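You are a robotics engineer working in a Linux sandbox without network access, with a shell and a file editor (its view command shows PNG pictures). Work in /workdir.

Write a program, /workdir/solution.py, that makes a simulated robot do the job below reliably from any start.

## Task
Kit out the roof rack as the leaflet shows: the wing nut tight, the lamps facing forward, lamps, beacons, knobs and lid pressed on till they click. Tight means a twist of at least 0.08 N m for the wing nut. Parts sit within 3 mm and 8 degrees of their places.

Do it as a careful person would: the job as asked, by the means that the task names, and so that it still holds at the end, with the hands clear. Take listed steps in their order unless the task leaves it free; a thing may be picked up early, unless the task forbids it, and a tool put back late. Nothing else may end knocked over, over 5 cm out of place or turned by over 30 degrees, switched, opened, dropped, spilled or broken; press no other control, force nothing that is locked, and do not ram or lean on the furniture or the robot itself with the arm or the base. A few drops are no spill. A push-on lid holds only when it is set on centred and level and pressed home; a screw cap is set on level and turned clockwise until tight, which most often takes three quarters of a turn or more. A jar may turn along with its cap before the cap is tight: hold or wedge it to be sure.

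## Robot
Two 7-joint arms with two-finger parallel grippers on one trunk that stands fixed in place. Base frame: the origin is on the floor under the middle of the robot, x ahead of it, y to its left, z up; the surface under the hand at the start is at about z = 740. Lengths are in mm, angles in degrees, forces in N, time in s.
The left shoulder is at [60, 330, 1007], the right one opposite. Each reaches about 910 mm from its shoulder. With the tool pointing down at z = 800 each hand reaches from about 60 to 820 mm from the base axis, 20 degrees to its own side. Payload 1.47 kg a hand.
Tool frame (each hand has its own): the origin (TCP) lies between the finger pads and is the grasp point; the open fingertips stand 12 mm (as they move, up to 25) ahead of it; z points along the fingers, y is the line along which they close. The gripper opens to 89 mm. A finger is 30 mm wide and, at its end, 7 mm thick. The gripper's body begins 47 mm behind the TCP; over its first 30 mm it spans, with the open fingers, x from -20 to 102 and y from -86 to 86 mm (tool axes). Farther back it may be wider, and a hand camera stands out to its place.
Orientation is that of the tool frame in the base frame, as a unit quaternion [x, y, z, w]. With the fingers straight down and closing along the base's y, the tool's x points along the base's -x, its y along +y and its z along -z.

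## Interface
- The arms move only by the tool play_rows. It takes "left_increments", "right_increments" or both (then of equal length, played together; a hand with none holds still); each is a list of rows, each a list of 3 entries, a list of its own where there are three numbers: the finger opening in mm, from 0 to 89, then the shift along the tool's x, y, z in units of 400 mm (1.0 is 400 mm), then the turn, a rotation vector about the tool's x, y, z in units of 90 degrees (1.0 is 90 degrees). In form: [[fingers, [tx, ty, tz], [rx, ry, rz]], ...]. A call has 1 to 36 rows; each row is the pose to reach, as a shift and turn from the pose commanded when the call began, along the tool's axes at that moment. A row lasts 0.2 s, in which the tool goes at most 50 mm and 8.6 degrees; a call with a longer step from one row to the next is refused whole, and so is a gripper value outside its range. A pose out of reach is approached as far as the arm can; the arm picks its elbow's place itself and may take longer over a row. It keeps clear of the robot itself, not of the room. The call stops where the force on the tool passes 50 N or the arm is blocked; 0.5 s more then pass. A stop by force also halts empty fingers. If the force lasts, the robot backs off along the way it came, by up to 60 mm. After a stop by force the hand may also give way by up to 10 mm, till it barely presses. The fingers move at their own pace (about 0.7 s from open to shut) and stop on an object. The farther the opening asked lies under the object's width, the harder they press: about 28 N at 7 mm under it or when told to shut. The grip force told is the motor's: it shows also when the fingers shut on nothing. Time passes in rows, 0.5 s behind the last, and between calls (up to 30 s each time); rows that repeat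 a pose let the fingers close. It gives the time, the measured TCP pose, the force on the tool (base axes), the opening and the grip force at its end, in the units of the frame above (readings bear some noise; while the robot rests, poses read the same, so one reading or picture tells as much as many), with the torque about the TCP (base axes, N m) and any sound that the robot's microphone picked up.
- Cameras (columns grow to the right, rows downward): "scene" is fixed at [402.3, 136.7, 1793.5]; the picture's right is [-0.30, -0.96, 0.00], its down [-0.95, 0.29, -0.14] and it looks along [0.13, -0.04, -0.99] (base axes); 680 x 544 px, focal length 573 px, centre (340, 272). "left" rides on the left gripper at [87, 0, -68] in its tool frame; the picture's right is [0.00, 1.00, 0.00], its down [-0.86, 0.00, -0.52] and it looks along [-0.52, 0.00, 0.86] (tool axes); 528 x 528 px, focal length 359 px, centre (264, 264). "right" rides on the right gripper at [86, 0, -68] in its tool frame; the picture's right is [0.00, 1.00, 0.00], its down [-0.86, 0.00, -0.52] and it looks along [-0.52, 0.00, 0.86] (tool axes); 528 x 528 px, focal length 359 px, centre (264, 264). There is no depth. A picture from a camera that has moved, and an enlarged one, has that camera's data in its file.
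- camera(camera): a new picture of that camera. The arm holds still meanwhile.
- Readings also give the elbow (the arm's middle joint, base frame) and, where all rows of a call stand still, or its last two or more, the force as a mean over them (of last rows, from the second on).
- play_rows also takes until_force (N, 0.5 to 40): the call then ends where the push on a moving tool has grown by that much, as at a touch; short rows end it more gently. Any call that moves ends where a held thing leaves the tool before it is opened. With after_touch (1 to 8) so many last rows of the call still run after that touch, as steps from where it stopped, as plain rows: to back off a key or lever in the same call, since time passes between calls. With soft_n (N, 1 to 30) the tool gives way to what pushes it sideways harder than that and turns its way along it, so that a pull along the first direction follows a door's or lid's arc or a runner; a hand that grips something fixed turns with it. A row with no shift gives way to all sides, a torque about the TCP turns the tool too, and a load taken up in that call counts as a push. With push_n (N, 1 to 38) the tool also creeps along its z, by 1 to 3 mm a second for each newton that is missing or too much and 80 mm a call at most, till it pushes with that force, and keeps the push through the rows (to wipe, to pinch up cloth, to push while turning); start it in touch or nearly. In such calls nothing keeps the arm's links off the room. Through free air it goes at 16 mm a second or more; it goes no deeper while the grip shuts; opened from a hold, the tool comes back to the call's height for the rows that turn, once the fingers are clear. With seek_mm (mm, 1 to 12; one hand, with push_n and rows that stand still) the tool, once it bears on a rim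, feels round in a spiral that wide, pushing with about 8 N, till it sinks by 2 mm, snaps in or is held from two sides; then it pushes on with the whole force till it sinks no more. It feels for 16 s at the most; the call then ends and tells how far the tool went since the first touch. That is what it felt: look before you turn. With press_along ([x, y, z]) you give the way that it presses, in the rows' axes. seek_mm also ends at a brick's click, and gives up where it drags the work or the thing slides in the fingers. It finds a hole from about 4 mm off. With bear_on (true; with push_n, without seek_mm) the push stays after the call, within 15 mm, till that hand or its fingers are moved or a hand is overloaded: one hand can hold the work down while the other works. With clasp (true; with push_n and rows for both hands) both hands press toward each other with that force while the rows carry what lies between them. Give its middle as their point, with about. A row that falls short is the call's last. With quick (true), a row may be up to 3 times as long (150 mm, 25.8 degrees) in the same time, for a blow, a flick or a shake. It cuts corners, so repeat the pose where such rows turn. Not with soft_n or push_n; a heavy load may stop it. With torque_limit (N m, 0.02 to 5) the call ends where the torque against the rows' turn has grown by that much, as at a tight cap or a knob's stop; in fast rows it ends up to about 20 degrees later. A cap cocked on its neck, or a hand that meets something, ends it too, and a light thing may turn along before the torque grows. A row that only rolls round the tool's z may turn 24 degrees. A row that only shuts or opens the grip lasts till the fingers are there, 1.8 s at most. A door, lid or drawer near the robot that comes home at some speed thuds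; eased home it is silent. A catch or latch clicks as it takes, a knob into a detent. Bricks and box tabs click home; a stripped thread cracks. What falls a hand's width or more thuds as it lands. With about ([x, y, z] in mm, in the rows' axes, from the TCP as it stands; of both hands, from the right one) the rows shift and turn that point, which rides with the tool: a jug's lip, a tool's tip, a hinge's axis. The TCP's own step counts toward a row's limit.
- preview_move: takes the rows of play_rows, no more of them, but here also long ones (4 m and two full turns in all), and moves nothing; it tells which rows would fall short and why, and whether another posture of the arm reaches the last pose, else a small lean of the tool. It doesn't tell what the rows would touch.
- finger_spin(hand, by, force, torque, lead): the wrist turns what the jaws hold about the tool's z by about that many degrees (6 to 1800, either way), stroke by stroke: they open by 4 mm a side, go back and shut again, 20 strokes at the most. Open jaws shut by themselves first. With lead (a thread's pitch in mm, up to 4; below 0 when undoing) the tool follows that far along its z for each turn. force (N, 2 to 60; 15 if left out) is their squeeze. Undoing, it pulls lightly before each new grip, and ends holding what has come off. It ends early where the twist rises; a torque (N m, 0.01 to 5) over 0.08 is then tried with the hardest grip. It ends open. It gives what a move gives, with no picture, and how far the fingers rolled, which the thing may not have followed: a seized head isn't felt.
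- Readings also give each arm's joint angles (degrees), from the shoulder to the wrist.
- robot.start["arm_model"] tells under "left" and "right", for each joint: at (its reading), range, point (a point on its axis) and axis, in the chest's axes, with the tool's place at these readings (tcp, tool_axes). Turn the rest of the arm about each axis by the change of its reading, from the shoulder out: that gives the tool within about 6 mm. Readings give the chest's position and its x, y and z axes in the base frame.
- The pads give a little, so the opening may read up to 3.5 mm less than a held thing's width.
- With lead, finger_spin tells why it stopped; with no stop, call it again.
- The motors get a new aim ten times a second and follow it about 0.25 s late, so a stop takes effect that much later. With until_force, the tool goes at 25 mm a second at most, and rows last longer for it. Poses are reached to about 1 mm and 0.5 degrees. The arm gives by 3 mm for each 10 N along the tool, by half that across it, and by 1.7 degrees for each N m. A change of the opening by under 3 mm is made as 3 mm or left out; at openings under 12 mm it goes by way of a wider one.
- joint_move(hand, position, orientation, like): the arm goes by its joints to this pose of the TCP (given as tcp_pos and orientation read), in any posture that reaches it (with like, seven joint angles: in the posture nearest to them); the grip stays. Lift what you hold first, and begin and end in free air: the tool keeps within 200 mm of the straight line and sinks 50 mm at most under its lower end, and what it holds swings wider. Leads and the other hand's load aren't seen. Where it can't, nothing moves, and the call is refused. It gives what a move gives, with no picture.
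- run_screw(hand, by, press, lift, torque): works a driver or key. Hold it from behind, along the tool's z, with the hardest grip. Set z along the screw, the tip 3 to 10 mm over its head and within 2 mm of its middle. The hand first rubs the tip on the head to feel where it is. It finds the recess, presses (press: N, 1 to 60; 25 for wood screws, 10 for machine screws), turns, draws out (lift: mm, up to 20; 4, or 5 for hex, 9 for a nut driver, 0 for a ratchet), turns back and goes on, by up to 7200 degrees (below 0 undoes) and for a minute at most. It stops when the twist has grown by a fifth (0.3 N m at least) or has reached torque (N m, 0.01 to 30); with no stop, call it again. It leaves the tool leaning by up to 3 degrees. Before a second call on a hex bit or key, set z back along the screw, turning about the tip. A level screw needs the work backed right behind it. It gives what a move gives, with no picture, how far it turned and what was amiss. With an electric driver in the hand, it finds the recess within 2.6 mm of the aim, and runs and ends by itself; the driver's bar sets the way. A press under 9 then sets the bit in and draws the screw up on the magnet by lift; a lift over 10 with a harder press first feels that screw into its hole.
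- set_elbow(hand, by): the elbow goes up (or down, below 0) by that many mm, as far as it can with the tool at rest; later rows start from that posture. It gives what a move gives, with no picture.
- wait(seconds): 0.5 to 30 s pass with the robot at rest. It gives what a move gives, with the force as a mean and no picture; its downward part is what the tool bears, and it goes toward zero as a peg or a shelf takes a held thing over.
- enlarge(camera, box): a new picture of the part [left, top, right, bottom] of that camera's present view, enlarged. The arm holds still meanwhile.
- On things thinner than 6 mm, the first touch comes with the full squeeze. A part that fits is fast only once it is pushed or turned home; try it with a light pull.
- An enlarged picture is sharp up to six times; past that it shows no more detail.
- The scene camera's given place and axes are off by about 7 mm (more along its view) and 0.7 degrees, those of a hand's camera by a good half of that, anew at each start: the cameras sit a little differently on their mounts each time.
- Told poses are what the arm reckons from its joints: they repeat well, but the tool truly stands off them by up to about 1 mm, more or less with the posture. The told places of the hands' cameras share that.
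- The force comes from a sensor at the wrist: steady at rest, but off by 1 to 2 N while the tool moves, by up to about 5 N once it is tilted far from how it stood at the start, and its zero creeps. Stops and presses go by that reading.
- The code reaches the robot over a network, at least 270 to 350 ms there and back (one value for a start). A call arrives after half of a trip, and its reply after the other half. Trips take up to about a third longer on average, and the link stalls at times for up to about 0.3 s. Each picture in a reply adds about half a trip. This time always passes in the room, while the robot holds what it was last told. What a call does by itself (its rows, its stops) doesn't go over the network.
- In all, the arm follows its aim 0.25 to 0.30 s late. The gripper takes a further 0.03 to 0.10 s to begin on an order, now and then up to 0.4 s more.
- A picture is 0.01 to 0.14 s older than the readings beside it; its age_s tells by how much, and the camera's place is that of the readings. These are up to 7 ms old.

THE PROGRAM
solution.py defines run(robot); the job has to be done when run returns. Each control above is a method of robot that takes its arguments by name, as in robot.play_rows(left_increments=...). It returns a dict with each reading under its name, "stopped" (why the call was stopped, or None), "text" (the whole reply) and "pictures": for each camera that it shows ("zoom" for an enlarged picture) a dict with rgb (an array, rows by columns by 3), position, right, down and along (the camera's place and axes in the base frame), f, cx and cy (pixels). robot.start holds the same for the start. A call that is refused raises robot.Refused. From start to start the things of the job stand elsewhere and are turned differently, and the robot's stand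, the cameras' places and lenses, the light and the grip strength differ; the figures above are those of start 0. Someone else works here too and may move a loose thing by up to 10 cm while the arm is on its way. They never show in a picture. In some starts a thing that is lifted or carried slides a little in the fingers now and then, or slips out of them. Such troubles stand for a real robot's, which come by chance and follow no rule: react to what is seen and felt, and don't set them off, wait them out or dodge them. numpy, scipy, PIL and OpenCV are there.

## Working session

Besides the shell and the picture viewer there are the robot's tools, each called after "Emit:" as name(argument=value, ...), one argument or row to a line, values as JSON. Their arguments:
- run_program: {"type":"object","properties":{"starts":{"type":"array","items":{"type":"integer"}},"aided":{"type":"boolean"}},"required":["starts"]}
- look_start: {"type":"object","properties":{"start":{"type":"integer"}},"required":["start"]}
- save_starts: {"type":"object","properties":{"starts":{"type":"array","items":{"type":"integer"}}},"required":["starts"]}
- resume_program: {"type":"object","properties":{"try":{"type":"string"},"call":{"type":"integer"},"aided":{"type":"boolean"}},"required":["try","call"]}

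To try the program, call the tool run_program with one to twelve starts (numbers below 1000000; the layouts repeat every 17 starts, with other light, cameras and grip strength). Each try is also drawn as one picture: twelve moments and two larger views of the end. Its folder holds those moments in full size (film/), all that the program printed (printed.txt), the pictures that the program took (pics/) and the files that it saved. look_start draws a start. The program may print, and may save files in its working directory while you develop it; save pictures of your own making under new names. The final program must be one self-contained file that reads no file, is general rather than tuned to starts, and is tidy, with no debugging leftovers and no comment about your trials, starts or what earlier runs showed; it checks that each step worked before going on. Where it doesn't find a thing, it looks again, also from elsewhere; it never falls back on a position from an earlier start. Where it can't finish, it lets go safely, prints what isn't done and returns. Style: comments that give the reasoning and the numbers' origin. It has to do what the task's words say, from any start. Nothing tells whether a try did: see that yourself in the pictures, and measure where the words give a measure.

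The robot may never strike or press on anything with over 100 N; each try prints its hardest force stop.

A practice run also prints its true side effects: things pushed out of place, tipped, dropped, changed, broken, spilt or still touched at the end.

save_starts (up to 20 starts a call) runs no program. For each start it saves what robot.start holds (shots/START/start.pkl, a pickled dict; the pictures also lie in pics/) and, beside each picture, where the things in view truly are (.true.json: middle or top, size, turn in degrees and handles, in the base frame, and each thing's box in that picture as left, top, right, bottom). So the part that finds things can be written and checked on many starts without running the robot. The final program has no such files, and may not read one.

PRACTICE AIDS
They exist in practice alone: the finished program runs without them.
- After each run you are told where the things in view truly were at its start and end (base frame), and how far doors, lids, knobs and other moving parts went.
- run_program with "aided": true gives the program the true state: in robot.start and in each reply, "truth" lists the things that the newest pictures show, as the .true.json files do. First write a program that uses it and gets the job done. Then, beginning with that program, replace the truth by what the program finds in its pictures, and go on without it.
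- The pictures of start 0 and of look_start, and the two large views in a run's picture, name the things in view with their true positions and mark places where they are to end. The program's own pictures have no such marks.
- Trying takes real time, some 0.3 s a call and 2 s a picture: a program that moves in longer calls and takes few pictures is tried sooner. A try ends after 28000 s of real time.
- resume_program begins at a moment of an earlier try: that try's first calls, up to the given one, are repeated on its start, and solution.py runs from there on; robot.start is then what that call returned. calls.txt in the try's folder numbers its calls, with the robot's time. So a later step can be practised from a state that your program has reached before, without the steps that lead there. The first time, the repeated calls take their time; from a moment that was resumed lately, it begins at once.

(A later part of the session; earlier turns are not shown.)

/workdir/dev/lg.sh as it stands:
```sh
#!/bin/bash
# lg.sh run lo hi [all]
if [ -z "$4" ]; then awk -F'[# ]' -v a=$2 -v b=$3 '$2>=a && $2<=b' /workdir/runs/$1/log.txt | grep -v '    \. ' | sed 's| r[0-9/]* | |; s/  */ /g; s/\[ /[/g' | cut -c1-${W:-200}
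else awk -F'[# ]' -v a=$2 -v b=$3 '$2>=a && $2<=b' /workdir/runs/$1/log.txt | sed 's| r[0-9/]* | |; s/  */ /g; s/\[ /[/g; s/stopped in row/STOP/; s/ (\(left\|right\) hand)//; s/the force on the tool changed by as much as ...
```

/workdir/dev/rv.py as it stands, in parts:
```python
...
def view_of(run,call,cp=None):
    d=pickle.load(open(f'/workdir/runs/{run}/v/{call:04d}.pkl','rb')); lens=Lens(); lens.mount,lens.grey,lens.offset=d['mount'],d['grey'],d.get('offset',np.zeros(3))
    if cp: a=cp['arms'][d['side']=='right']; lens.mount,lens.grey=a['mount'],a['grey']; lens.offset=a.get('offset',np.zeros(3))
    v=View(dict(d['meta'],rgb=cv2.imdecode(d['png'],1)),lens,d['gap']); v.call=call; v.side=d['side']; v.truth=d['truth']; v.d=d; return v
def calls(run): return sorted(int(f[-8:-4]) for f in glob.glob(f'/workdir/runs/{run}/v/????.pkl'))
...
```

```bash
cd /workdir; for r in runs/023_*; do echo $r; tail -1 $r/log.txt | cut -c1-100; grep -c . $r/log.txt; grep "TROUBLE\|UNWIND\|cornered\|free \|gone\|rack again\|twist\|CRASH" $r/log.txt | sed 's| r[0-9/]* | |; s/  */ /g' | cut -c1-150; done; ls runs/023_start125
```

```text
runs/023_start120
#816 t1640 r3288/198 === END 19
1013
#190 t411 twist 0.22
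#191 t412 twist 0.22
#369 t752 UNWIND [ 127. 15.8 -103.8 143.3 23.3 42.5 -15.1] [401.93 178.96 846.11 -31.26 177.27 0. ]
runs/023_start121
#871 t1914 r3803/222 === END 19
1074
#60 t164 gone knob [720.52 89.66 753.51] -0.58
#196 t452 twist 0.11
#197 t454 twist 0.15
#198 t455 twist 0.14
#202 t460 gone extinguisher [ 475.37 -147.68 766.67] -0.25
runs/023_start124
#954 t2096 r4304/263 === END 19
1182
#207 t479 twist 0.13
#208 t480 twist 0.21
#209 t482 twist 0.21
#550 t1194 cornered
#550 t1194 free red can (14.43, 46.7) None
#721 t1591 TROUBLE the lamp is no longer where it was
runs/023_start125
#946 t2069 r4291/305 === END 19
1161
#209 t479 twist 0.01
#210 t480 twist 0.03
#211 t482 twist 0.01
#212 t483 twist 0.03
#213 t485 twist 0.03
#214 t486 twist 0.01
#215 t488 twist 0.02
#216 t489 twist 0.07
#217 t491 twist 0.14
#218 t492 twist 0.15
#219 t494 twist 0.14
#223 t500 TROUBLE the rack is no longer where it was
#229 t512 rack again [558.58 -56.77 769.5 0.08 0.25 -21.39] 0.71
#231 t515 gone gas bottle [526.58 44.72 771.32] -0.91
#508 t1094 TROUBLE the lid slipped out of the fingers
#738 t1615 UNWIND [-59.5 19.1 96.8 136.8 -34.4 34.7 -57.9] [ 469.73 40.13 892.14 -177.27 31.26 0. ]
#784 t1726 TROUBLE the lamp did not find its place
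calls.txt
cp_107.pkl
cp_121.pkl
cp_126.pkl
cp_221.pkl
cp_224.pkl
cp_235.pkl
cp_265.pkl
cp_270.pkl
cp_275.pkl
cp_289.pkl
cp_294.pkl
cp_299.pkl
cp_315.pkl
cp_328.pkl
cp_333.pkl
cp_348.pkl
cp_360.pkl
cp_365.pkl
cp_383.pkl
cp_399.pkl
cp_412.pkl
cp_418.pkl
cp_436.pkl
cp_452.pkl
cp_46.pkl
cp_466.pkl
cp_471.pkl
cp_485.pkl
cp_490.pkl
cp_495.pkl
cp_509.pkl
cp_524.pkl
cp_529.pkl
cp_547.pkl
cp_565.pkl
cp_581.pkl
cp_588.pkl
cp_593.pkl
cp_608.pkl
cp_61.pkl
cp_613.pkl
cp_618.pkl
cp_633.pkl
cp_638.pkl
cp_643.pkl
cp_657.pkl
cp_66.pkl
cp_662.pkl
cp_667.pkl
cp_681.pkl
cp_686.pkl
cp_691.pkl
cp_709.pkl
cp_72.pkl
cp_723.pkl
cp_735.pkl
cp_743.pkl
cp_761.pkl
cp_777.pkl
cp_790.pkl
cp_804.pkl
cp_817.pkl
cp_822.pkl
cp_839.pkl
cp_856.pkl
cp_870.pkl
cp_882.pkl
cp_887.pkl
cp_89.pkl
cp_906.pkl
cp_920.pkl
cp_933.pkl
cp_end.pkl
cp_start.pkl
film
film.png
log.txt
o
pics
printed.txt
solution.py
v
```

View /workdir/runs/023_start125/film.png

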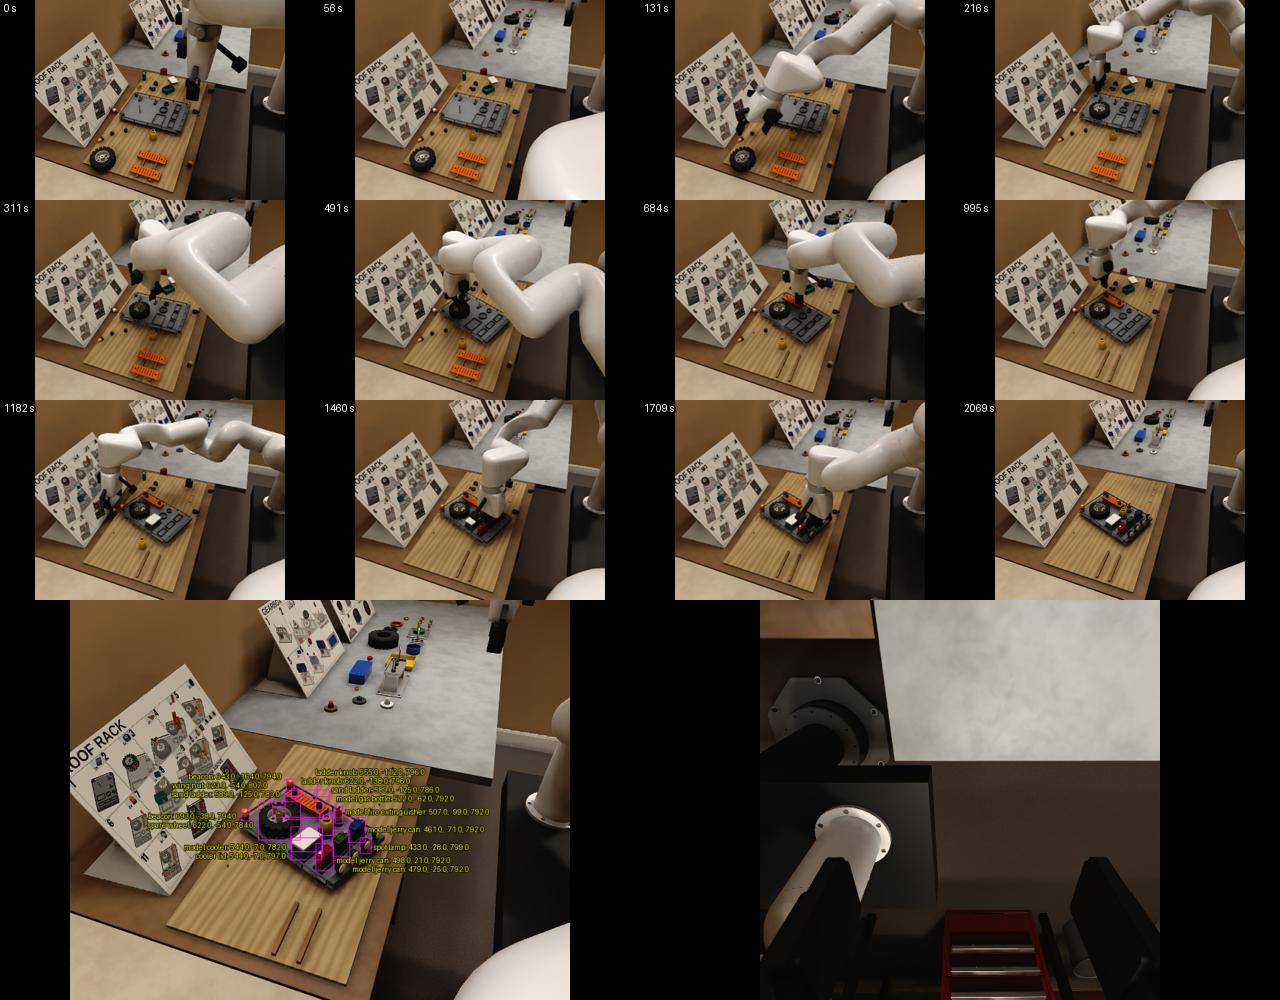

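```bash
cd /workdir; W=170 dev/lg.sh 023_start125 200 222 a | grep -v twist; echo; W=170 dev/lg.sh 023_start124 203 210 a| grep -v twist;  echo; W=170 dev/lg.sh 023_start121 192 199 a| grep -v twist; echo; W=170 dev/lg.sh 023_start120 186 192 a| grep -v twist; for r in runs/023_*; do grep glance $r/log.txt | sed 's/  */ /g; s/\[ /[/' | awk -F'[][]' '{split($2,a," "); if (a[1]^2+a[2]^2>4 || a[6]^2>0.3) print}' | cut -c1-120; done
```

```text
#200 t459 . l [621. -53.4 834.9] tilt [-0.1 0.1] gap 42.0 0.0 F [0. 0.2 -0.7] M [-0.01, -0.01, 0.01] 
#201 t461 . l [621. -53.4 835. ] tilt [-0.1 0.1] gap 12.0 0.0 F [-0.1 0.2 -0.9] M [-0.01, -0.01, 0.0] 
#202 t466 . l [621.7 -53.2 835.2] tilt [0.3 0.1] gap 12.4 0.1 F [-0.9 -0.6 -0.3] M [-0.06, -0.01, 0.03] 
#203 t467 . l [621.5 -51.8 835. ] tilt [-0.2 -0. ] gap 12.0 0.1 F [-0.5 0.3 -0.6] M [-0.04, -0.09, -0.01] 
#204 t469 . l [621.4 -52.1 835.4] tilt [-0.2 -0. ] gap 42.0 0.0 F [-0.2 0. -0.7] M [0.0, -0.04, -0.01] 
#205 t471 . l [620.6 -52.7 834.5] tilt [-0.1 -0.5] gap 42.0 0.1 F [-0.6 0.3 -0.4] M [-0.01, -0.08, -0.01] 
#206 t472 . l [622.3 -53. 834.5] tilt [0.2 0.3] gap 42.0 0.1 F [-0.6 0.3 -0.8] M [-0.03, -0.1, -0.02] 
#207 t473 . l [622.2 -53.4 834.8] tilt [0.3 0.2] gap 12.0 0.0 F [-0.6 -0.1 -0.5] M [0.0, -0.05, -0.01] 
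#208 t478 . l [621.1 -52.8 834.9] tilt [-0.3 -0.2] gap 12.8 3.1 F [-0.6 -0.6 -0.5] M [-0.02, -0.03, 0.1] STOP 18: the torque grew by the amount asked 
#209 t479 . l [621.4 -52.9 834.8] tilt [-0.2 -0.2] gap 12.0 0.1 F [-0.4 0.3 -0.8] M [-0.03, -0.07, -0.01] STOP 2: the held thing left the tool 
#210 t480 . l [621.5 -52.9 834.8] tilt [-0.2 -0.2] gap 12.0 0.0 F [-0.4 0.3 -0.7] M [-0.03, -0.08, 0.01] 
#211 t482 . l [621.5 -52.9 834.9] tilt [-0.2 -0.2] gap 12.0 0.1 F [-0.4 0.2 -0.8] M [-0.02, -0.05, -0.01] 
#212 t483 . l [621.5 -53. 834.9] tilt [-0.2 -0.2] gap 12.0 0.1 F [-0.2 0.5 -0.6] M [-0.07, -0.04, 0.01] 
#213 t485 . l [621.4 -53.1 835. ] tilt [-0.1 -0.1] gap 12.0 0.0 F [-0.3 0.2 -0.7] M [-0.02, -0.05, 0.01] 
#214 t486 . l [621.4 -53.2 835.2] tilt [-0.1 -0.1] gap 12.0 0.0 F [-0.3 0.2 -0.6] M [-0.03, -0.07, -0.01] 
#215 t488 . l [621.6 -53. 835.3] tilt [-0.1 -0.1] gap 12.0 0.2 F [-0.1 0.6 -0.4] M [0.01, -0.07, 0.0] 
#216 t489 . l [621.5 -52.8 835.3] tilt [-0.1 -0.1] gap 12.8 1.5 F [-0.5 1.2 -0.7] M [0.0, -0.04, 0.05] 
#217 t491 . l [621.4 -52.7 835.3] tilt [-0.1 0. ] gap 13.7 3.8 F [-0.7 1. -0.6] M [-0.01, -0.04, 0.12] 
#218 t492 . l [621.4 -52.6 835.3] tilt [-0.2 0.2] gap 14.1 4.4 F [-0.6 0.9 -0.8] M [-0.05, -0.07, 0.13] 
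#219 t494 . l [621.2 -52.8 835.4] tilt [-0.2 0.1] gap 12.0 0.0 F [-0.3 0.3 -0.7] M [-0.05, -0.04, -0.01] STOP 3: the held thing left the tool 
#220 t495 . l [621.3 -52.6 835.3] tilt [-0.2 0.1] gap 42.0 0.0 F [-0.3 0.2 -0.6] M [-0.04, -0.04, -0.02] 
#221 t497 . l [621. -53.1 860.8] tilt [-0.1 -0.1] gap 42.0 0.0 F [-0.2 0.2 -0.8] M [-0.02, -0.03, -0.01] 
#222 t500 . l [607.1 -29.8 901.7] tilt [12.4 -8.2] gap 88.8 0.1 F [-0.5 0.9 -0.3] M [-0.12, -0.08, -0.01] 

#203 t470 . l [672.8 46.9 835.3] tilt [-0.2 0.4] gap 41.5 0.1 F [-0.3 0.3 0.7] M [-0.03, -0.01, 0.01] 
#204 t472 . l [671.3 47.2 833.9] tilt [-0.3 0. ] gap 41.5 0.0 F [-0.3 0.1 -0.1] M [-0.02, -0.03, 0.0] 
#205 t473 . l [671.6 47.2 834.1] tilt [-0.2 0. ] gap 11.5 0.1 F [0.1 -0.1 0.3] M [-0.01, -0.04, 0.01] 
#206 t477 . l [672.5 46.9 834.9] tilt [0. 0.1] gap 12.8 2.2 F [0. 0. 0.] M [-0.03, -0.04, 0.08] STOP 15: the torque grew by the amount asked 
#207 t479 . l [672.7 46.9 834.9] tilt [0. 0.1] gap 13.5 4.3 F [0.4 -0.5 0. ] M [-0.03, -0.03, 0.13] 
#208 t480 . l [672.9 46.8 834.9] tilt [0. 0.1] gap 14.5 7.0 F [-0.3 -0.2 0.1] M [-0.05, -0.07, 0.21] 
#209 t482 . l [671.9 47.1 834.9] tilt [0. 0.1] gap 11.5 0.0 F [-0.5 0.3 0.1] M [-0.05, -0.06, 0.0] STOP 3: the held thing left the tool 
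#210 t483 . l [672. 47.1 835.1] tilt [0. 0.1] gap 41.5 0.0 F [-0.5 0.2 -0.2] M [-0.03, -0.05, 0.0] 

#192 t445 . l [622.2 -3.2 833.7] tilt [0.3 -0.1] gap 42.0 0.1 F [0. -0.9 -0.2] M [0.11, 0.01, 0.0] 
#193 t446 . l [621.1 -3.2 833.5] tilt [-0.3 0.1] gap 42.0 0.0 F [0.2 -1.1 -0.3] M [0.16, 0.04, -0.01] 
#194 t448 . l [621.1 -3.3 833.4] tilt [-0.3 0.1] gap 12.0 0.1 F [0.1 -1.1 -0.2] M [0.16, 0.04, -0.02] 
#195 t451 . l [622. -3.1 833.3] tilt [0.1 -0.2] gap 12.8 2.3 F [0.5 -0.9 -0.1] M [0.15, 0.05, 0.05] STOP 7: the torque grew by the amount asked 
#196 t452 . l [622.1 -3.1 833.3] tilt [0.1 -0.2] gap 14.1 4.1 F [0.9 -1.2 -0.1] M [0.1, 0.06, 0.1] 
#197 t454 . l [622.2 -3.1 833.3] tilt [-0. -0.2] gap 14.1 4.9 F [0.3 -1.4 0. ] M [0.13, 0.03, 0.14] 
#198 t455 . l [622.1 -3.5 833.2] tilt [0.1 -0.4] gap 12.0 0.0 F [0.2 -1. 0. ] M [0.13, 0.04, 0.0] STOP 3: the held thing left the tool 
#199 t457 . l [622.1 -3.5 833.3] tilt [0.1 -0.4] gap 42.0 0.0 F [0.1 -1. -0.1] M [0.14, 0.03, -0.01] 

#186 t405 . l [622.2 -1.6 835.1] tilt [0.1 -0.2] gap 41.7 0.2 F [0.1 -0.4 -0.4] M [0.04, 0.0, 0.03] 
#187 t406 . l [622.8 -2.2 835.1] tilt [0.1 -0.2] gap 41.7 0.1 F [-0.1 -0.3 0.1] M [0.04, -0.03, 0.01] 
#188 t407 . l [622.3 -2.4 835.2] tilt [0.1 -0.2] gap 11.5 0.1 F [-0.6 0.3 -0.1] M [0.02, -0.07, 0.03] 
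#189 t410 . l [622.1 -2.1 835.1] tilt [-0.1 0.5] gap 14.3 5.4 F [-0.1 -0.4 -0.4] M [0.06, 0.01, 0.18] STOP 7: the torque grew by the amount asked 
#190 t411 . l [622.1 -2.1 835.1] tilt [-0. 0.5] gap 15.1 7.7 F [0. -0.3 -0.3] M [0.01, -0.04, 0.23] 
#191 t412 . l [622. -2.1 835. ] tilt [-0.1 0.5] gap 11.5 0.0 F [0.1 -0.3 -0.4] M [0.04, 0.01, 0.01] STOP 3: the held thing left the tool 
#192 t414 . l [622. -2.1 834.9] tilt [-0.2 0.5] gap 41.7 0.2 F [-0.1 -0.3 -0.4] M [0.03, -0.01, 0.01] 
#348 t713 r1259/83 glance 348 [-2.11 -0.55 -0.44 -0.08 -0.01 0.05] 0.7 341.46
#77 t199 r302/46 glance 77 [-2.05 -0.33 -0.14 0.01 0.01 -0.12] 0.6 143.15
#107 t263 r395/58 glance 107 [-0.38 2.16 0.26 0.03 0.01 0.01] 0.74 337.8
#430 t944 r1717/114 glance 430 [0.34 -0.14 0.14 -0. -0.01 0.59] 0.62 62.28
#583 t1288 r2498/166 glance 583 [-2.02 0.21 -0.02 0. 0. -0.5 ] 0.64 123.87
#625 t1380 r2670/176 glance 625 [-0.64 -0.49 -0.26 0. 0.01 1.24] 0.44 161.46
#690 t1511 r2965/189 glance 690 [1.9 0.93 0.13 -0.01 0.05 -0.08] 0.78 219.76
#850 t1874 r3741/240 glance 850 [-2.35 1.1 0.13 0.01 0.01 0.01] 0.78 191.76
#879 t1934 r3872/247 glance 879 [0.96 1.43 -1.36 -0.04 0.02 1.19] 0.44 559.03
#917 t2018 r4077/256 glance 917 [-0.25 2.67 -0.31 0.1 0.2 0.56] 0.78 841.4
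#74 t198 r296/46 glance 74 [-1.22 1.67 -0.93 0.05 0.11 0.29] 0.72 372.05
```

```bash
cd /workdir; grep "home? wing\|look wing" runs/023_*/log.txt | sed 's| r[0-9/]* | |; s/  */ /g; s/runs.023_//; s/.log.txt//' | cut -c1-190; cd dev; python - <<'E'
from rv import *
for run,cs in ('023_start125',(128,129,130,223,225,227,229,231,233,940,941,942,943)),:
    for c in calls(run):
        if c in cs:
            v=view_of(run,c); print(c,[(t['name'],t.get('centre'),t.get('yaw'),t.get('tilt')) for t in v.truth if 'rack' in t['name'] or 'nut' in t['name'] or 'wheel' in t['name']])
print([t for t in v.truth if 'rack' in t['name'] or 'nut' in t['name']])
E
W=170 ../dev/lg.sh 023_start125 120 200 a | awk '{print $1,$2,$5,$6,$7,$(NF-2),$(NF-1),$NF}' | awk 'NR<22 || NR%6==0' | cut -c1-100
```

```text
start120:#77 t190 look wing nut [75, 77] [378.38 133.54 746.97] tilt 90.0 yaw -82 c0.58 e0.79 ('wing nut', [-0.6, -0.5, 1.0], 90, -82.0)
start120:#77 t190 home? wing nut [-235.51 137.24 -53.14 72.68 -63.69 -63.69]
start120:#94 t220 look wing nut [92, 94] [624.1 174.27 757.17] tilt 0.0 yaw -1 c0.12 e0.87 ('wing nut', [0.1, 0.3, 0.2], 0, -1.0)
start120:#94 t220 home? wing nut [ 2.54 176.32 -50.8 0. 0. -0.81]
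start120:#113 t249 look wing nut [111, 113] [622.17 -2.09 813.5 ] tilt 0.0 yaw 0 c0.60 e0.87 ('wing nut', [0.2, 0.9, 0.5], 0, 0.0)
start120:#113 t249 home? wing nut [0.4 0.07 5.53 0. 0. 0.13]
start120:#198 t422 look wing nut [196, 198] [622.21 -1.69 807.56] tilt 0.0 yaw 0 c0.53 e0.84 ('wing nut', [0.2, 0.3, 0.6], 0, 0.0)
start120:#198 t422 home? wing nut [ 0.14 -0.12 -0.4 -0. 0. -0.07]
start121:#75 t195 look wing nut [73, 75] [606.38 109.19 754.11] tilt 90.0 yaw -76 c0.66 e0.80 ('wing nut', [-0.6, -1.8, -0.9], 90, -76.0)
start121:#75 t195 home? wing nut [ -7.64 114.98 -44.39 75.29 -58.95 -58.95]
start121:#98 t246 look wing nut [96, 98] [624.16 208.25 755.21] tilt 0.0 yaw -1 c0.23 e0.80 ('wing nut', [-0.8, -0.8, -1.8], 0, -1.0)
start121:#98 t246 home? wing nut [ 2.52 212.15 -51.14 0. 0. -0.67]
start121:#119 t281 look wing nut [117, 119] [621.33 -3.24 811.17] tilt 0.0 yaw 180 c0.64 e0.84 ('wing nut', [-0.7, -1.2, -1.8], 0, 0.0)
start121:#119 t281 home? wing nut [-0.3 -0.09 4.82 -0. 0. -0.28]
start121:#205 t466 look wing nut [203, 205] [620.98 -3. 805.29] tilt 0.0 yaw -0 c0.56 e0.82 ('wing nut', [-1.0, -1.0, -1.7], 0, 0.0)
start121:#205 t466 home? wing nut [-0.39 0.05 -1.06 0. 0. -0.3 ]
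start124:#76 t200 look wing nut [74, 76] [520.57 181.79 755.17] tilt 90.0 yaw 102 c0.76 e0.87 ('wing nut', [-0.4, -0.2, 0.2], 90, 102.0)
start124:#76 t200 home? wing nut [-158.82 133.05 -44.05 -74.75 59.98 -59.98]
start124:#93 t237 look wing nut [91, 93] [674.15 271.16 755.27] tilt 90.0 yaw -30 c0.84 e0.84 ('wing nut', [-0.8, 0.2, 0.3], 90, -30.0)
start124:#93 t237 home? wing nut [ 5.74 231.93 -43.96 87.8 -23.24 -23.24]
start124:#110 t269 look wing nut [108, 110] [674.54 273.83 756.32] tilt 0.0 yaw 1 c0.30 e0.87 ('wing nut', [-0.5, -0.2, -0.7], 0, 2.0)
start124:#110 t269 home? wing nut [ 2.63 225.62 -50.75 0. -0. 1.69]
start124:#130 t304 look wing nut [127, 130] [672.01 47.16 812.79] tilt 0.0 yaw -0 c0.78 e0.86 ('wing nut', [0.0, 0.2, -0.2], 0, 0.0)
start124:#130 t304 home? wing nut [ 0.22 0.14 5.71 0. 0. -0.04]
start124:#217 t497 look wing nut [214, 217] [671.98 46.94 806.83] tilt 0.0 yaw -0 c0.74 e0.83 ('wing nut', [-0.0, -0.1, -0.2], 0, 0.0)
start124:#217 t497 home? wing nut [ 0.8 0.45 -0.24 0. 0. -0.04]
start125:#77 t203 look wing nut [75, 77] [ 704.62 -235.62 755.41] tilt 90.0 yaw -88 c0.75 e0.84 ('wing nut', [-0.4, 0.4, 0.4], 90, -88.0)
start125:#77 t203 home? wing nut [ 91.68 -184.8 -44. 70.26 -67.74 -67.74]
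start125:#94 t239 look wing nut [92, 94] [ 498.92 -219.63 755.32] tilt 90.0 yaw 179 c0.71 e0.82 ('wing nut', [-0.1, 0.4, 0.3], 90, 179.0)
start125:#94 t239 home? wing nut [-122.74 -174.74 -44.09 -90. 0.95 -0.95]
start125:#112 t279 look wing nut [110, 112] [623.18 139.19 756.41] tilt 0.0 yaw -1 c0.25 e0.83 ('wing nut', [-0.8, 0.2, -0.6], 0, -1.0)
start125:#112 t279 home? wing nut [ 2.42 191.67 -50.85 -0. -0. -0.94]
start125:#132 t312 look wing nut [129, 132] [621.44 -52.96 812.91] tilt 0.0 yaw 180 c0.79 e0.85 ('wing nut', [-0.6, 0.0, -0.1], 0, 0.0)
start125:#132 t312 home? wing nut [-0.15 0.2 5.65 0. 0. 0.01]
start125:#235 t524 look wing nut [232, 235] [622.53 -52.81 806.99] tilt 0.0 yaw 163 c0.75 e0.82 ('wing nut', [-0.5, 0.2, -0.0], 0, -17.0)
start125:#235 t524 home? wing nut [ 0.38 -0.17 -0.27 0. 0. 4.55]
128 [('spare wheel', [622.0, -53.0, 784.0], 15.0, 0), ('wing nut', [622.0, -53.0, 813.0], 0.0, 0)]
129 [('spare wheel', [622.0, -53.0, 784.0], 15.0, 0), ('wing nut', [622.0, -53.0, 813.0], 0.0, 0)]
223 [('spare wheel', [623.0, -53.0, 784.0], -6.0, 0), ('wing nut', [623.0, -53.0, 807.0], -17.0, 0)]
229 [('spare wheel', [623.0, -53.0, 784.0], -6.0, 0), ('wing nut', [623.0, -53.0, 807.0], -17.0, 0)]
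231 [('spare wheel', [623.0, -53.0, 784.0], -6.0, 0), ('wing nut', [623.0, -53.0, 807.0], -17.0, 0)]
940 [('spare wheel', [622.0, -54.0, 784.0], -6.0, 0), ('wing nut', [623.0, -54.0, 807.0], -17.0, 0)]
941 [('spare wheel', [622.0, -54.0, 784.0], -6.0, 0), ('wing nut', [623.0, -54.0, 807.0], -17.0, 0)]
[{'name': 'wing nut', 'centre': [623.0, -54.0, 807.0], 'size': [32.0, 13.0, 16.0], 'yaw': -17.0, 'tilt': 0, 'foot_top_z': [799.0, 815.0]}]
#120 t291 nut [120] [619.59 0.3], 0, 0.0)
#121 t291 [0.04 -0.47 -0.09 ] 0.74 840.45
#122 t294 [620.4 -53. 845.3] [-0.02, -0.07, 0.01]
#123 t296 [621. -53.1 841.8] [-0.01, -0.07, -0.01]
#124 t298 [620.9 -53.1 833.7] STOP 6: touch
#124 t298 0.14 5.98 0.18 0.18 -0.02 -0.03]
#124 t298 0.14 5.98 0.18 0.18 -0.02 -0.03]
#124 t298 0.14 5.98 0.18 0.18 -0.02 -0.03]
#124 t298 0.14 5.98 0.18 0.18 -0.02 -0.03]
#124 t298 0.14 5.98 0.18 0.18 -0.02 -0.03]
#124 t298 nut False  wing nut False
#125 t299 [620.9 -53.1 833.7] [-0.01, -0.08, 0.0]
#126 t300 [620.4 -52.5 856.1] [0.0, -0.09, 0.0]
#127 t303 [607.6 -30.8 902.5] [-0.07, -0.08, 0.0]
#128 t303 [0.32 -0.05 0.14 -0.06] 0.74 1422.4
#130 t310 [596.5 -47.9 903.6] [-0.04, -0.13, -0.01]
#131 t312 [595.5 -49.2 902.1] [-0.08, -0.11, -0.01]
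#132 t312 nut [129, 132] -0.1], 0, 0.0)
#132 t312 nut [-0.15 0.2 0. 0. 0.01]
#133 t317 [621.3 -53. 865.1] [-0.01, -0.06, 0.0]
#134 t317 [-0.16 -0.06 -0.22 0.02] 0.75 1193.73
#137 t327 [621.4 -53.3 840.7] [-0.02, -0.1, 0.01]
#143 t340 [621.4 -52.3 840.2] [-0.02, -0.04, 0.01]
#149 t352 [620.9 -52.6 839.7] [-0.01, -0.1, 0.01]
#155 t365 [621.1 -52.8 839.5] [-0.03, -0.08, 0.0]
#161 t378 [621.3 -53.1 838.3] [0.01, -0.12, 0.01]
#167 t390 [621.4 -52.8 837.8] [0.02, -0.12, 0.0]
#173 t403 [621.5 -52.7 837.7] [-0.01, -0.08, 0.02]
#179 t416 [621.5 -53.2 838.4] [-0.04, -0.12, 0.01]
#185 t429 [621.5 -52.9 836.9] [-0.02, -0.08, 0.01]
#191 t442 [621.1 -52.7 836.1] [-0.01, -0.09, 0.02]
#197 t454 [622.2 -52.2 835.9] [0.01, -0.06, 0.02]
```

```bash
cd /workdir; sed -n 204,210p runs/023_start125/calls.txt; cp solution.py dev/driver_full.py; cat > solution.py <<'E'
import numpy as np
from scipy.spatial.transform import Rotation
def run(robot):
    def yaw(r):
        R=Rotation.from_quat(r['left_orientation']).as_matrix(); return round(np.degrees(np.arctan2(R[1,0],R[0,0])),1)
    def log(tag,r,pic=True):
        tr=''
        if pic:
            p=robot.camera(camera='left'); tr=[(t['name'][-5:],t['centre'],t['yaw']) for t in p.get('truth',[]) if t['name'] in('wing nut','spare wheel')],yaw(p),p['left_wrist_torque'][2]
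        print(tag,r['t'],yaw(r),r['left_finger_gap'],r['left_contact_force'],r['left_wrist_torque'][2],(r['stopped'] or '')[:40],tr,r['left_joint angles'][6])
    log('0',robot.start)
    r=robot.play_rows(left_increments=[[12,[0,0,0],[0,0,a/90]] for a in np.linspace(0,179,24)[1:]],torque_limit=0.15); log('s',r)
    for k in range(4):
        r=robot.play_rows(left_increments=[[12,[0,0,0],[0,0,2/90]]]*3); log('+2',r)
E
```

```text
204 468.6 s play_rows
205 471.0 s play_rows
206 472.0 s play_rows
207 473.3 s play_rows
208 478.1 s play_rows
209 479.1 s play_rows
210 480.5 s play_rows
```

Emit:
resume_program(
  try="023_start125",
  call=207,
  aided=true,
)

```text
start 125: the program crashed; ended at 474 s after 1 calls; force stops 0; side effects: rr nut is still touched; picture: runs/024_start125/film.png
truly, at the start (base frame, mm): model jerry can middle [630.0, -395.0, 763.0], turned 0.0 degrees; model jerry can middle [710.0, -317.0, 772.0], turned 108.0 degrees; model jerry can middle [474.0, -327.0, 772.0], turned 173.0 degrees; model cooler middle [560.0, -256.0, 762.0], turned -123.0 degrees; model gas bottle middle [527.0, 45.0, 772.0], turned 108.0 degrees; model fire extinguisher middle [745.0, -48.0, 752.0], turned -178.0 degrees; spare wheel middle [654.0, 198.0, 764.0], turned 170.0 degrees; sand ladder middle [497.0, 195.0, 762.0], turned -90.0 degrees; sand ladder middle [497.0, 133.0, 762.0], turned -90.0 degrees; cooler lid middle [563.0, -346.0, 755.0], turned -47.0 degrees; wing nut middle [705.0, -236.0, 755.0], turned -88.0 degrees; ladder knob middle [642.0, 46.0, 755.0], turned 88.0 degrees; ladder knob middle [686.0, 78.0, 755.0], turned -116.0 degrees; beacon middle [711.0, 121.0, 757.0], turned 64.0 degrees; beacon middle [365.0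, 107.0, 748.0], turned 152.0 degrees; spot lamp middle [401.0, -152.0, 757.0], turned 105.0 degrees
truly, at the end (base frame, mm): model jerry can middle [630.0, -395.0, 763.0], turned 0.0 degrees; model jerry can middle [474.0, -327.0, 772.0], turned 173.0 degrees; model cooler middle [560.0, -256.0, 762.0], turned -123.0 degrees; model gas bottle middle [527.0, 45.0, 772.0], turned 108.0 degrees; model fire extinguisher middle [745.0, -48.0, 752.0], turned -178.0 degrees; spare wheel middle [622.0, -53.0, 784.0], turned 15.0 degrees; sand ladder middle [497.0, 195.0, 762.0], turned -90.0 degrees; sand ladder middle [497.0, 133.0, 762.0], turned -90.0 degrees; cooler lid middle [563.0, -346.0, 755.0], turned -47.0 degrees; wing nut middle [622.0, -53.0, 808.0], turned 132.0 degrees; ladder knob middle [642.0, 46.0, 755.0], turned 88.0 degrees; ladder knob middle [686.0, 78.0, 755.0], turned -116.0 degrees; beacon middle [711.0, 121.0, 757.0], turned 64.0 degrees; beacon middle [365.0, 107.0, 748.0], turned 152.0 degrees; spot lamp middle [401.0, -152.0, 757.0], turned 105.0 degrees; spot lamp middle [637.0, -242.0, 757.0], turned -104.0 degrees
Traceback (most recent call last):
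  File "solution.py", line 11, in run
    log('0',robot.start)
    ~~~^^^^^^^^^^^^^^^^^
  File "solution.py", line 9, in log
    p=robot.camera(camera='left'); tr=[(t['name'][-5:],t['centre'],t['yaw']) for t in p.get('truth',[]) if t['name'] in('wing nut','spare wheel')],yaw(p),p['left_wrist_torque'][2]
                                                                                                                                                   ~~~^^^
  File "solution.py", line 5, in yaw
    R=Rotation.from_quat(r['left_orientation']).as_matrix(); return round(np.degrees(np.arctan2(R[1,0],R[0,0])),1)
                         ~^^^^^^^^^^^^^^^^^^^^
KeyError: 'left_orientation'
```

```bash
cd /workdir; sed -i "s/,yaw(p),p\['left_wrist_torque'\]\[2\]/,yaw(w:=robot.wait(seconds=0.5)),w['left_wrist_torque'][2]/" solution.py; sed -i "s/log('0',robot.start)/log('0',robot.wait(seconds=0.5))/" solution.py
```

```text
(no output)
```

Emit:
resume_program(
  try="023_start125",
  call=207,
  aided=true,
)

```text
start 125: the program ran to its end; ended at 497 s after 18 calls; force stops 0; side effects: rr nut is still touched; picture: runs/025_start125/film.png
truly, at the start (base frame, mm): model jerry can middle [630.0, -395.0, 763.0], turned 0.0 degrees; model jerry can middle [710.0, -317.0, 772.0], turned 108.0 degrees; model jerry can middle [474.0, -327.0, 772.0], turned 173.0 degrees; model cooler middle [560.0, -256.0, 762.0], turned -123.0 degrees; model gas bottle middle [527.0, 45.0, 772.0], turned 108.0 degrees; model fire extinguisher middle [745.0, -48.0, 752.0], turned -178.0 degrees; spare wheel middle [654.0, 198.0, 764.0], turned 170.0 degrees; sand ladder middle [497.0, 195.0, 762.0], turned -90.0 degrees; sand ladder middle [497.0, 133.0,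 762.0], turned -90.0 degrees; cooler lid middle [563.0, -346.0, 755.0], turned -47.0 degrees; wing nut middle [705.0, -236.0, 755.0], turned -88.0 degrees; ladder knob middle [642.0, 46.0, 755.0], turned 88.0 degrees; ladder knob middle [686.0, 78.0, 755.0], turned -116.0 degrees; beacon middle [711.0, 121.0, 757.0], turned 64.0 degrees; beacon middle [365.0, 107.0, 748.0], turned 152.0 degrees; spot lamp middle [401.0, -152.0, 757.0], turned 105.0 degrees
truly, at the end (base frame, mm): model cooler middle [560.0, -256.0, 762.0], turned -123.0 degrees; model gas bottle middle [527.0, 45.0, 772.0], turned 108.0 degrees; model fire extinguisher middle [745.0, -48.0, 752.0], turned -178.0 degrees; spare wheel middle [621.0, -53.0, 784.0], turned 13.0 degrees; sand ladder middle [497.0, 195.0, 762.0], turned -90.0 degrees; sand ladder middle [497.0, 133.0, 762.0], turned -90.0 degrees; wing nut middle [621.0, -53.0, 807.0], turned -3.0 degrees; ladder knob middle [642.0, 46.0, 755.0], turned 88.0 degrees; ladder knob middle [686.0, 78.0, 755.0], turned -116.0 degrees; beacon middle [711.0, 121.0, 757.0], turned 64.0 degrees; beacon middle [365.0, 107.0, 748.0], turned 152.0 degrees; spot lamp middle [637.0, -242.0, 757.0], turned -104.0 degrees; spot lamp middle [363.0, -333.0, 748.0], turned 130.0 degrees; spot lamp middle [636.0, -289.0, 757.0], turned 44.0 degrees; roof rack middle [560.0, -78.0, 780.0], turned -93.0 degrees; roof rack board middle [557.0, -80.0, 749.0], turned -90.0 degrees
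0 474.6 119.5 12.0 [-0.6, -0.2, -0.6] -0.01  ([('wheel', [622.0, -53.0, 784.0], 15.0), ('g nut', [622.0, -53.0, 808.0], 132.0)], np.float64(119.5), 0.0) 147.5
s 481.3 -16.0 12.0 [0.2, -0.3, -0.8] 0.14 stopped in row 18 (left hand): the torqu ([('wheel', [622.0, -53.0, 784.0], 15.0), ('g nut', [622.0, -53.0, 807.0], 0.0)], np.float64(-16.1), 0.13) 21.2
+2 485.1 -18.1 12.4 [-0.3, -0.2, -0.7] -0.01 stopped in row 3 (left hand): the held t ([('wheel', [621.0, -54.0, 784.0], 13.0), ('g nut', [621.0, -53.0, 807.0], -3.0)], np.float64(-18.2), 0.0) 19.3
+2 488.4 -20.1 12.8 [0.0, -0.8, -0.6] 0.01  ([('wheel', [621.0, -54.0, 784.0], 13.0), ('g nut', [621.0, -53.0, 807.0], -3.0)], np.float64(-20.1), 0.02) 17.3
+2 492.2 -21.8 13.2 [1.3, -2.0, -0.8] 0.14  ([('wheel', [621.0, -54.0, 784.0], 13.0), ('g nut', [621.0, -53.0, 807.0], -3.0)], np.float64(-21.8), 0.13) 15.8
+2 495.5 -23.7 14.5 [0.3, -0.5, -0.8] 0.17  ([('wheel', [621.0, -53.0, 784.0], 13.0), ('g nut', [621.0, -53.0, 807.0], -3.0)], np.float64(-23.7), 0.17) 14.1
```

```bash
cd /workdir; cat > solution.py <<'E'
import numpy as np
from scipy.spatial.transform import Rotation
def run(robot):
    f=open('log.txt','w',buffering=1)
    def yaw(r):
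        R=Rotation.from_quat(r['left_orientation']).as_matrix(); return round(float(np.degrees(np.arctan2(R[1,0],R[0,0]))),1)
    def log(tag,r,pic=True):
        tr=''
        if pic:
            p=robot.camera(camera='left'); tr=[t['yaw'] for t in p.get('truth',[]) if t['name'] in('wing nut','spare wheel')]
        print(tag,round(r['t']),yaw(r),r['left_finger_gap'],r['left_contact_force'],r['left_wrist_torque'][2],(r['stopped'] or '')[15:50],tr,file=f)
    r=robot.play_rows(left_increments=[[12,[0,0,0],[0,0,a/90]] for a in np.linspace(0,179,24)[1:]],torque_limit=0.15); log('s',r)
    for k in range(3): log('w',robot.wait(seconds=2))
    for n in range(4):
        for k in range(5):
            r=robot.play_rows(left_increments=[[12,[0,0,0],[0,0,1/90]]]*3); log('+1',r)
        r=robot.play_rows(left_increments=[[12,[0,0,0],[0,0,-12/90]]]*3); log('-12',r,False)
        r=robot.play_rows(left_increments=[[12,[0,0,0],[0,0,a/90]] for a in np.arange(1,30)],torque_limit=0.1); log('s',r)
E
```

```text
(no output)
```

Emit:
resume_program(
  try="023_start125",
  call=207,
  aided=true,
)

```text
start 125: the program ran to its end; ended at 546 s after 60 calls; force stops 0; side effects: rr nut is still touched; picture: runs/026_start125/film.png
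truly, at the start (base frame, mm): model jerry can middle [630.0, -395.0, 763.0], turned 0.0 degrees; model jerry can middle [710.0, -317.0, 772.0], turned 108.0 degrees; model jerry can middle [474.0, -327.0, 772.0], turned 173.0 degrees; model cooler middle [560.0, -256.0, 762.0], turned -123.0 degrees; model gas bottle middle [527.0, 45.0, 772.0], turned 108.0 degrees; model fire extinguisher middle [745.0, -48.0, 752.0], turned -178.0 degrees; spare wheel middle [654.0, 198.0, 764.0], turned 170.0 degrees; sand ladder middle [497.0, 195.0, 762.0], turned -90.0 degrees; sand ladder middle [497.0, 133.0, 762.0], turned -90.0 degrees; cooler lid middle [563.0, -346.0, 755.0], turned -47.0 degrees; wing nut middle [705.0, -236.0, 755.0], turned -88.0 degrees; ladder knob middle [642.0, 46.0, 755.0], turned 88.0 degrees; ladder knob middle [686.0, 78.0, 755.0], turned -116.0 degrees; beacon middle [711.0, 121.0, 757.0], turned 64.0 degrees; beacon middle [365.0, 107.0, 748.0], turned 152.0 degrees; spot lamp middle [401.0, -152.0, 757.0], turned 105.0 degrees
truly, at the end (base frame, mm): model cooler middle [560.0, -256.0, 762.0], turned -123.0 degrees; model gas bottle middle [527.0, 45.0, 772.0], turned 108.0 degrees; model fire extinguisher middle [745.0, -48.0, 752.0], turned -178.0 degrees; spare wheel middle [622.0, -53.0, 784.0], turned 15.0 degrees; sand ladder middle [497.0, 195.0, 762.0], turned -90.0 degrees; sand ladder middle [497.0, 133.0, 762.0], turned -90.0 degrees; wing nut middle [622.0, -53.0, 807.0], turned -1.0 degrees; ladder knob middle [642.0, 46.0, 755.0], turned 88.0 degrees; ladder knob middle [686.0, 78.0, 755.0], turned -116.0 degrees; beacon middle [711.0, 121.0, 757.0], turned 64.0 degrees; beacon middle [365.0, 107.0, 748.0], turned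 152.0 degrees; spot lamp middle [637.0, -242.0, 757.0], turned -104.0 degrees; spot lamp middle [363.0, -333.0, 748.0], turned 130.0 degrees; spot lamp middle [636.0, -289.0, 757.0], turned 44.0 degrees; roof rack middle [562.0, -80.0, 780.0], turned -91.0 degrees; roof rack board middle [557.0, -80.0, 749.0], turned -90.0 degrees
```

```bash
cd /workdir; cat runs/026_start125/log.txt
```

```text
s 478 -15.1 11.5 [-0.1, 0.1, -0.6] -0.02 18 (left hand): the torque grew by  [15.0, -1.0]
w 481 -15.2 11.5 [-0.3, 0.2, -0.5] 0.0  [15.0, -1.0]
w 485 -15.2 11.5 [-0.1, 0.1, -0.8] -0.01  [15.0, -1.0]
w 488 -15.2 11.5 [-0.2, 0.2, -0.7] 0.01  [15.0, -1.0]
+1 490 -16.2 12.0 [-0.5, -0.1, -0.7] 0.01  [15.0, -1.0]
+1 492 -17.1 12.4 [-0.1, -0.2, -0.5] 0.03  [15.0, -1.0]
+1 494 -17.9 12.8 [0.0, -0.2, -0.7] 0.05  [15.0, -1.0]
+1 496 -19.1 13.2 [-0.1, -0.2, -0.6] 0.09  [15.0, -1.0]
+1 498 -19.9 13.7 [0.0, -0.1, -0.6] 0.11  [15.0, -1.0]
-12 499 -8.1 11.5 [-0.3, 0.1, -0.6] -0.01 3 (left hand): the held thing left  
s 503 -19.0 13.2 [-0.2, -0.1, -0.6] 0.08 12 (left hand): the torque grew by  [15.0, -1.0]
+1 505 -19.8 13.7 [-0.1, -0.1, -0.6] 0.11  [15.0, -1.0]
+1 507 -21.0 14.1 [0.1, 0.0, -0.4] 0.15  [15.0, -1.0]
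+1 509 -21.9 14.5 [0.1, -0.1, -0.8] 0.23  [15.0, -1.0]
+1 511 -22.8 14.7 [-0.1, 0.1, -0.7] 0.26  [15.0, -1.0]
+1 513 -23.5 15.1 [0.1, 0.1, -0.5] 0.28  [15.0, -1.0]
-12 515 -12.2 10.7 [-0.1, 0.0, -0.7] 0.01 3 (left hand): the held thing left  
s 517 -18.2 12.8 [-0.1, 0.2, -0.8] 0.09 7 (left hand): the torque grew by t [15.0, -1.0]
+1 519 -19.0 13.2 [0.1, 0.1, -1.0] 0.11  [15.0, -1.0]
+1 521 -19.9 13.7 [0.1, -0.2, -1.0] 0.13  [15.0, -1.0]
+1 523 -21.1 14.1 [0.0, 0.1, -0.8] 0.18  [15.0, -1.0]
+1 525 -21.7 14.5 [0.2, -0.2, -0.8] 0.2  [15.0, -1.0]
+1 527 -22.8 14.7 [0.2, -0.2, -0.9] 0.24  [15.0, -1.0]
-12 529 -11.4 10.7 [0.0, 0.2, -0.9] 0.0 3 (left hand): the held thing left  
s 532 -18.5 12.8 [-0.1, 0.2, -0.9] 0.1 8 (left hand): the torque grew by t [15.0, -1.0]
+1 533 -19.3 13.2 [-0.1, 0.1, -0.8] 0.12  [15.0, -1.0]
+1 535 -20.3 13.7 [-0.3, 0.0, -0.6] 0.16  [15.0, -1.0]
+1 537 -21.2 14.1 [-0.2, 0.0, -1.0] 0.17  [15.0, -1.0]
+1 539 -22.3 14.5 [-0.1, 0.0, -0.7] 0.21  [15.0, -1.0]
+1 541 -23.2 14.7 [0.0, 0.0, -0.8] 0.25  [15.0, -1.0]
-12 543 -11.5 10.7 [-0.4, 0.2, -0.8] -0.01 3 (left hand): the held thing left  
s 546 -18.4 12.4 [-0.1, 0.1, -0.8] 0.08 8 (left hand): the torque grew by t [15.0, -1.0]
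```

```bash
cd /workdir; cat > solution.py <<'E'
import numpy as np
from scipy.spatial.transform import Rotation
def run(robot):
    f=open('log.txt','w',buffering=1)
    def yaw(r):
        R=Rotation.from_quat(r['left_orientation']).as_matrix(); return round(float(np.degrees(np.arctan2(R[1,0],R[0,0]))),1)
    def tr():
        p=robot.camera(camera='left'); return [round(t['yaw']) for t in p.get('truth',[]) if t['name'] in('wing nut','spare wheel')]
    def s(r): return f"{yaw(r)} g{r['left_finger_gap']} M{r['left_wrist_torque'][2]:.2f} {(r['stopped'] or '')[15:17]}|"
    def roll(g,angles,**k): return robot.play_rows(left_increments=[[g,[0,0,0],[0,0,a/90]] for a in angles],**k)
    roll(12,np.linspace(0,90,13)[1:])
    for g in (12,8,0)*7:
        out=f'slot {g}: '
        roll(g,[0]*3)
        r=roll(g,np.arange(1,13)*7.8,torque_limit=0.15); out+=s(r)
        for k in range(2): r=roll(g,[2]*3); out+=s(r)
        out+=str(tr())
        roll(12,[-5]*3); roll(12,[-5]*3)
        r=roll(12,-np.arange(1,16)*4.); out+=' back '+s(r)+str(tr())
        r=roll(12,np.arange(1,3)*7.)
        print(out,file=f)
E
```

```text
(no output)
```

Emit:
resume_program(
  try="023_start125",
  call=207,
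  aided=true,
)

```text
start 125: the program ran to its end; ended at 819 s after 211 calls; force stops 0; side effects: none; picture: runs/027_start125/film.png
truly, at the start (base frame, mm): model jerry can middle [630.0, -395.0, 763.0], turned 0.0 degrees; model jerry can middle [710.0, -317.0, 772.0], turned 108.0 degrees; model jerry can middle [474.0, -327.0, 772.0], turned 173.0 degrees; model cooler middle [560.0, -256.0, 762.0], turned -123.0 degrees; model gas bottle middle [527.0, 45.0, 772.0], turned 108.0 degrees; model fire extinguisher middle [745.0, -48.0, 752.0], turned -178.0 degrees; spare wheel middle [654.0, 198.0, 764.0], turned 170.0 degrees; sand ladder middle [497.0, 195.0, 762.0], turned -90.0 degrees; sand ladder middle [497.0, 133.0, 762.0], turned -90.0 degrees; cooler lid middle [563.0, -346.0, 755.0], turned -47.0 degrees; wing nut middle [705.0, -236.0, 755.0], turned -88.0 degrees; ladder knob middle [642.0, 46.0, 755.0], turned 88.0 degrees; ladder knob middle [686.0, 78.0, 755.0], turned -116.0 degrees; beacon middle [711.0, 121.0, 757.0], turned 64.0 degrees; beacon middle [365.0, 107.0, 748.0], turned 152.0 degrees; spot lamp middle [401.0, -152.0, 757.0], turned 105.0 degrees
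truly, at the end (base frame, mm): model jerry can middle [630.0, -395.0, 763.0], turned 0.0 degrees; model jerry can middle [710.0, -317.0, 772.0], turned 108.0 degrees; model jerry can middle [474.0, -327.0, 772.0], turned 173.0 degrees; model cooler middle [560.0, -256.0, 762.0], turned -123.0 degrees; model gas bottle middle [527.0, 45.0, 772.0], turned 108.0 degrees; model fire extinguisher middle [745.0, -48.0, 752.0], turned -178.0 degrees; spare wheel middle [625.0, -63.0, 784.0], turned 9.0 degrees; sand ladder middle [497.0, 195.0, 762.0], turned -90.0 degrees; sand ladder middle [497.0, 133.0, 762.0], turned -90.0 degrees; cooler lid middle [563.0, -346.0, 755.0], turned -47.0 degrees; wing nut middle [625.0, -63.0, 807.0], turned 56.0 degrees; ladder knob middle [642.0, 46.0, 755.0], turned 88.0 degrees; ladder knob middle [686.0, 78.0, 755.0], turned -116.0 degrees; beacon middle [711.0, 121.0, 757.0], turned 64.0 degrees; beacon middle [365.0, 107.0, 748.0], turned 152.0 degrees; spot lamp middle [401.0, -152.0, 757.0], turned 104.0 degrees
```

```bash
cd /workdir; cat runs/027_start125/log.txt
```

```text
slot 12: -13.0 g15.1 M-0.01 7 |-15.7 g12.0 M0.00 |-17.8 g12.0 M0.02 |[13, -2] back 51.9 g12.0 M-0.03 |[13, 41]
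slot 8: -15.1 g10.1 M0.23 8 |-17.0 g10.7 M0.30 |-18.6 g11.5 M0.34 |[13, -3] back 50.7 g12.0 M-0.01 |[13, 41]
slot 0: -0.3 g4.0 M-0.09 6 |-1.9 g4.0 M0.12 |-3.7 g4.0 M0.25 |[12, -3] back 65.8 g12.0 M-0.01 |[12, 55]
slot 12: -19.3 g13.2 M0.07 10|-21.1 g14.1 M0.12 |-23.1 g14.5 M0.14 |[12, -2] back 46.8 g11.1 M-0.02 |[12, 41]
slot 8: -5.5 g5.2 M0.23 6 |-7.3 g6.1 M0.25 |-9.2 g6.7 M0.28 |[12, -3] back 60.0 g10.7 M-0.01 |[12, 54]
slot 0: 5.8 g4.0 M-0.12 6 |4.4 g4.0 M0.12 |2.3 g4.0 M0.15 |[12, 3] back 71.9 g12.0 M-0.02 |[12, 61]
slot 12: -19.0 g12.8 M0.05 11|-20.9 g14.1 M0.10 |-23.0 g14.5 M0.14 |[12, -2] back 46.8 g12.0 M-0.02 |[12, 36]
slot 8: -14.1 g9.2 M0.07 7 |-15.9 g10.1 M0.11 |-17.8 g10.7 M0.29 |[12, -4] back 52.0 g11.1 M-0.01 |[12, 48]
slot 0: 5.8 g4.0 M-0.14 5 |4.5 g4.0 M0.15 |2.6 g4.0 M0.15 |[12, 3] back 72.4 g12.0 M-0.03 |[12, 64]
slot 12: -23.7 g13.7 M0.09 11|-25.6 g14.5 M0.21 |-27.3 g15.1 M0.27 |[12, -4] back 41.9 g10.7 M0.00 |[12, 38]
slot 8: -15.3 g9.7 M0.15 7 |-17.2 g10.5 M0.18 |-19.2 g11.1 M0.24 |[12, -4] back 50.2 g12.0 M0.00 |[11, 38]
slot 0: 3.6 g4.0 M-0.11 5 |1.8 g4.0 M0.14 |0.0 g4.0 M0.13 |[11, 0] back 69.6 g12.0 M-0.03 |[11, 61]
slot 12: -18.7 g12.8 M0.05 11|-20.6 g14.1 M0.10 |-22.6 g14.1 M0.13 |[11, -2] back 47.0 g12.0 M0.00 |[11, 37]
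slot 8: -17.9 g10.5 M0.20 8 |-19.6 g11.1 M0.29 |-21.7 g12.0 M0.34 |[11, -5] back 47.8 g12.0 M0.00 |[11, 35]
slot 0: 3.6 g4.0 M-0.12 5 |2.4 g4.0 M0.13 |0.1 g4.0 M0.12 |[11, 0] back 70.0 g12.0 M-0.02 |[11, 61]
slot 12: -21.1 g12.8 M0.03 11|-23.1 g13.7 M0.07 |-24.9 g14.1 M0.13 |[11, -4] back 44.4 g11.1 M-0.02 |[10, 37]
slot 8: -19.4 g10.7 M0.23 7 |-21.0 g11.5 M0.27 |-22.9 g12.4 M0.38 |[10, -5] back 46.5 g12.4 M-0.03 |[10, 34]
slot 0: 0.7 g4.0 M-0.14 5 |-0.4 g4.0 M0.14 |-2.8 g4.0 M0.12 |[10, -3] back 67.0 g12.0 M-0.01 |[10, 60]
slot 12: -20.1 g12.8 M0.05 10|-22.0 g13.7 M0.09 |-24.0 g14.5 M0.15 |[10, -2] back 45.8 g11.1 M-0.01 |[10, 37]
slot 8: -18.4 g9.7 M0.17 8 |-20.1 g10.5 M0.21 |-22.0 g11.1 M0.27 |[9, -6] back 47.4 g11.5 M-0.02 |[9, 38]
slot 0: -1.5 g4.0 M-0.13 5 |-2.7 g4.0 M0.13 |-5.0 g4.0 M0.12 |[9, -5] back 65.0 g12.0 M-0.01 |[9, 56]
```

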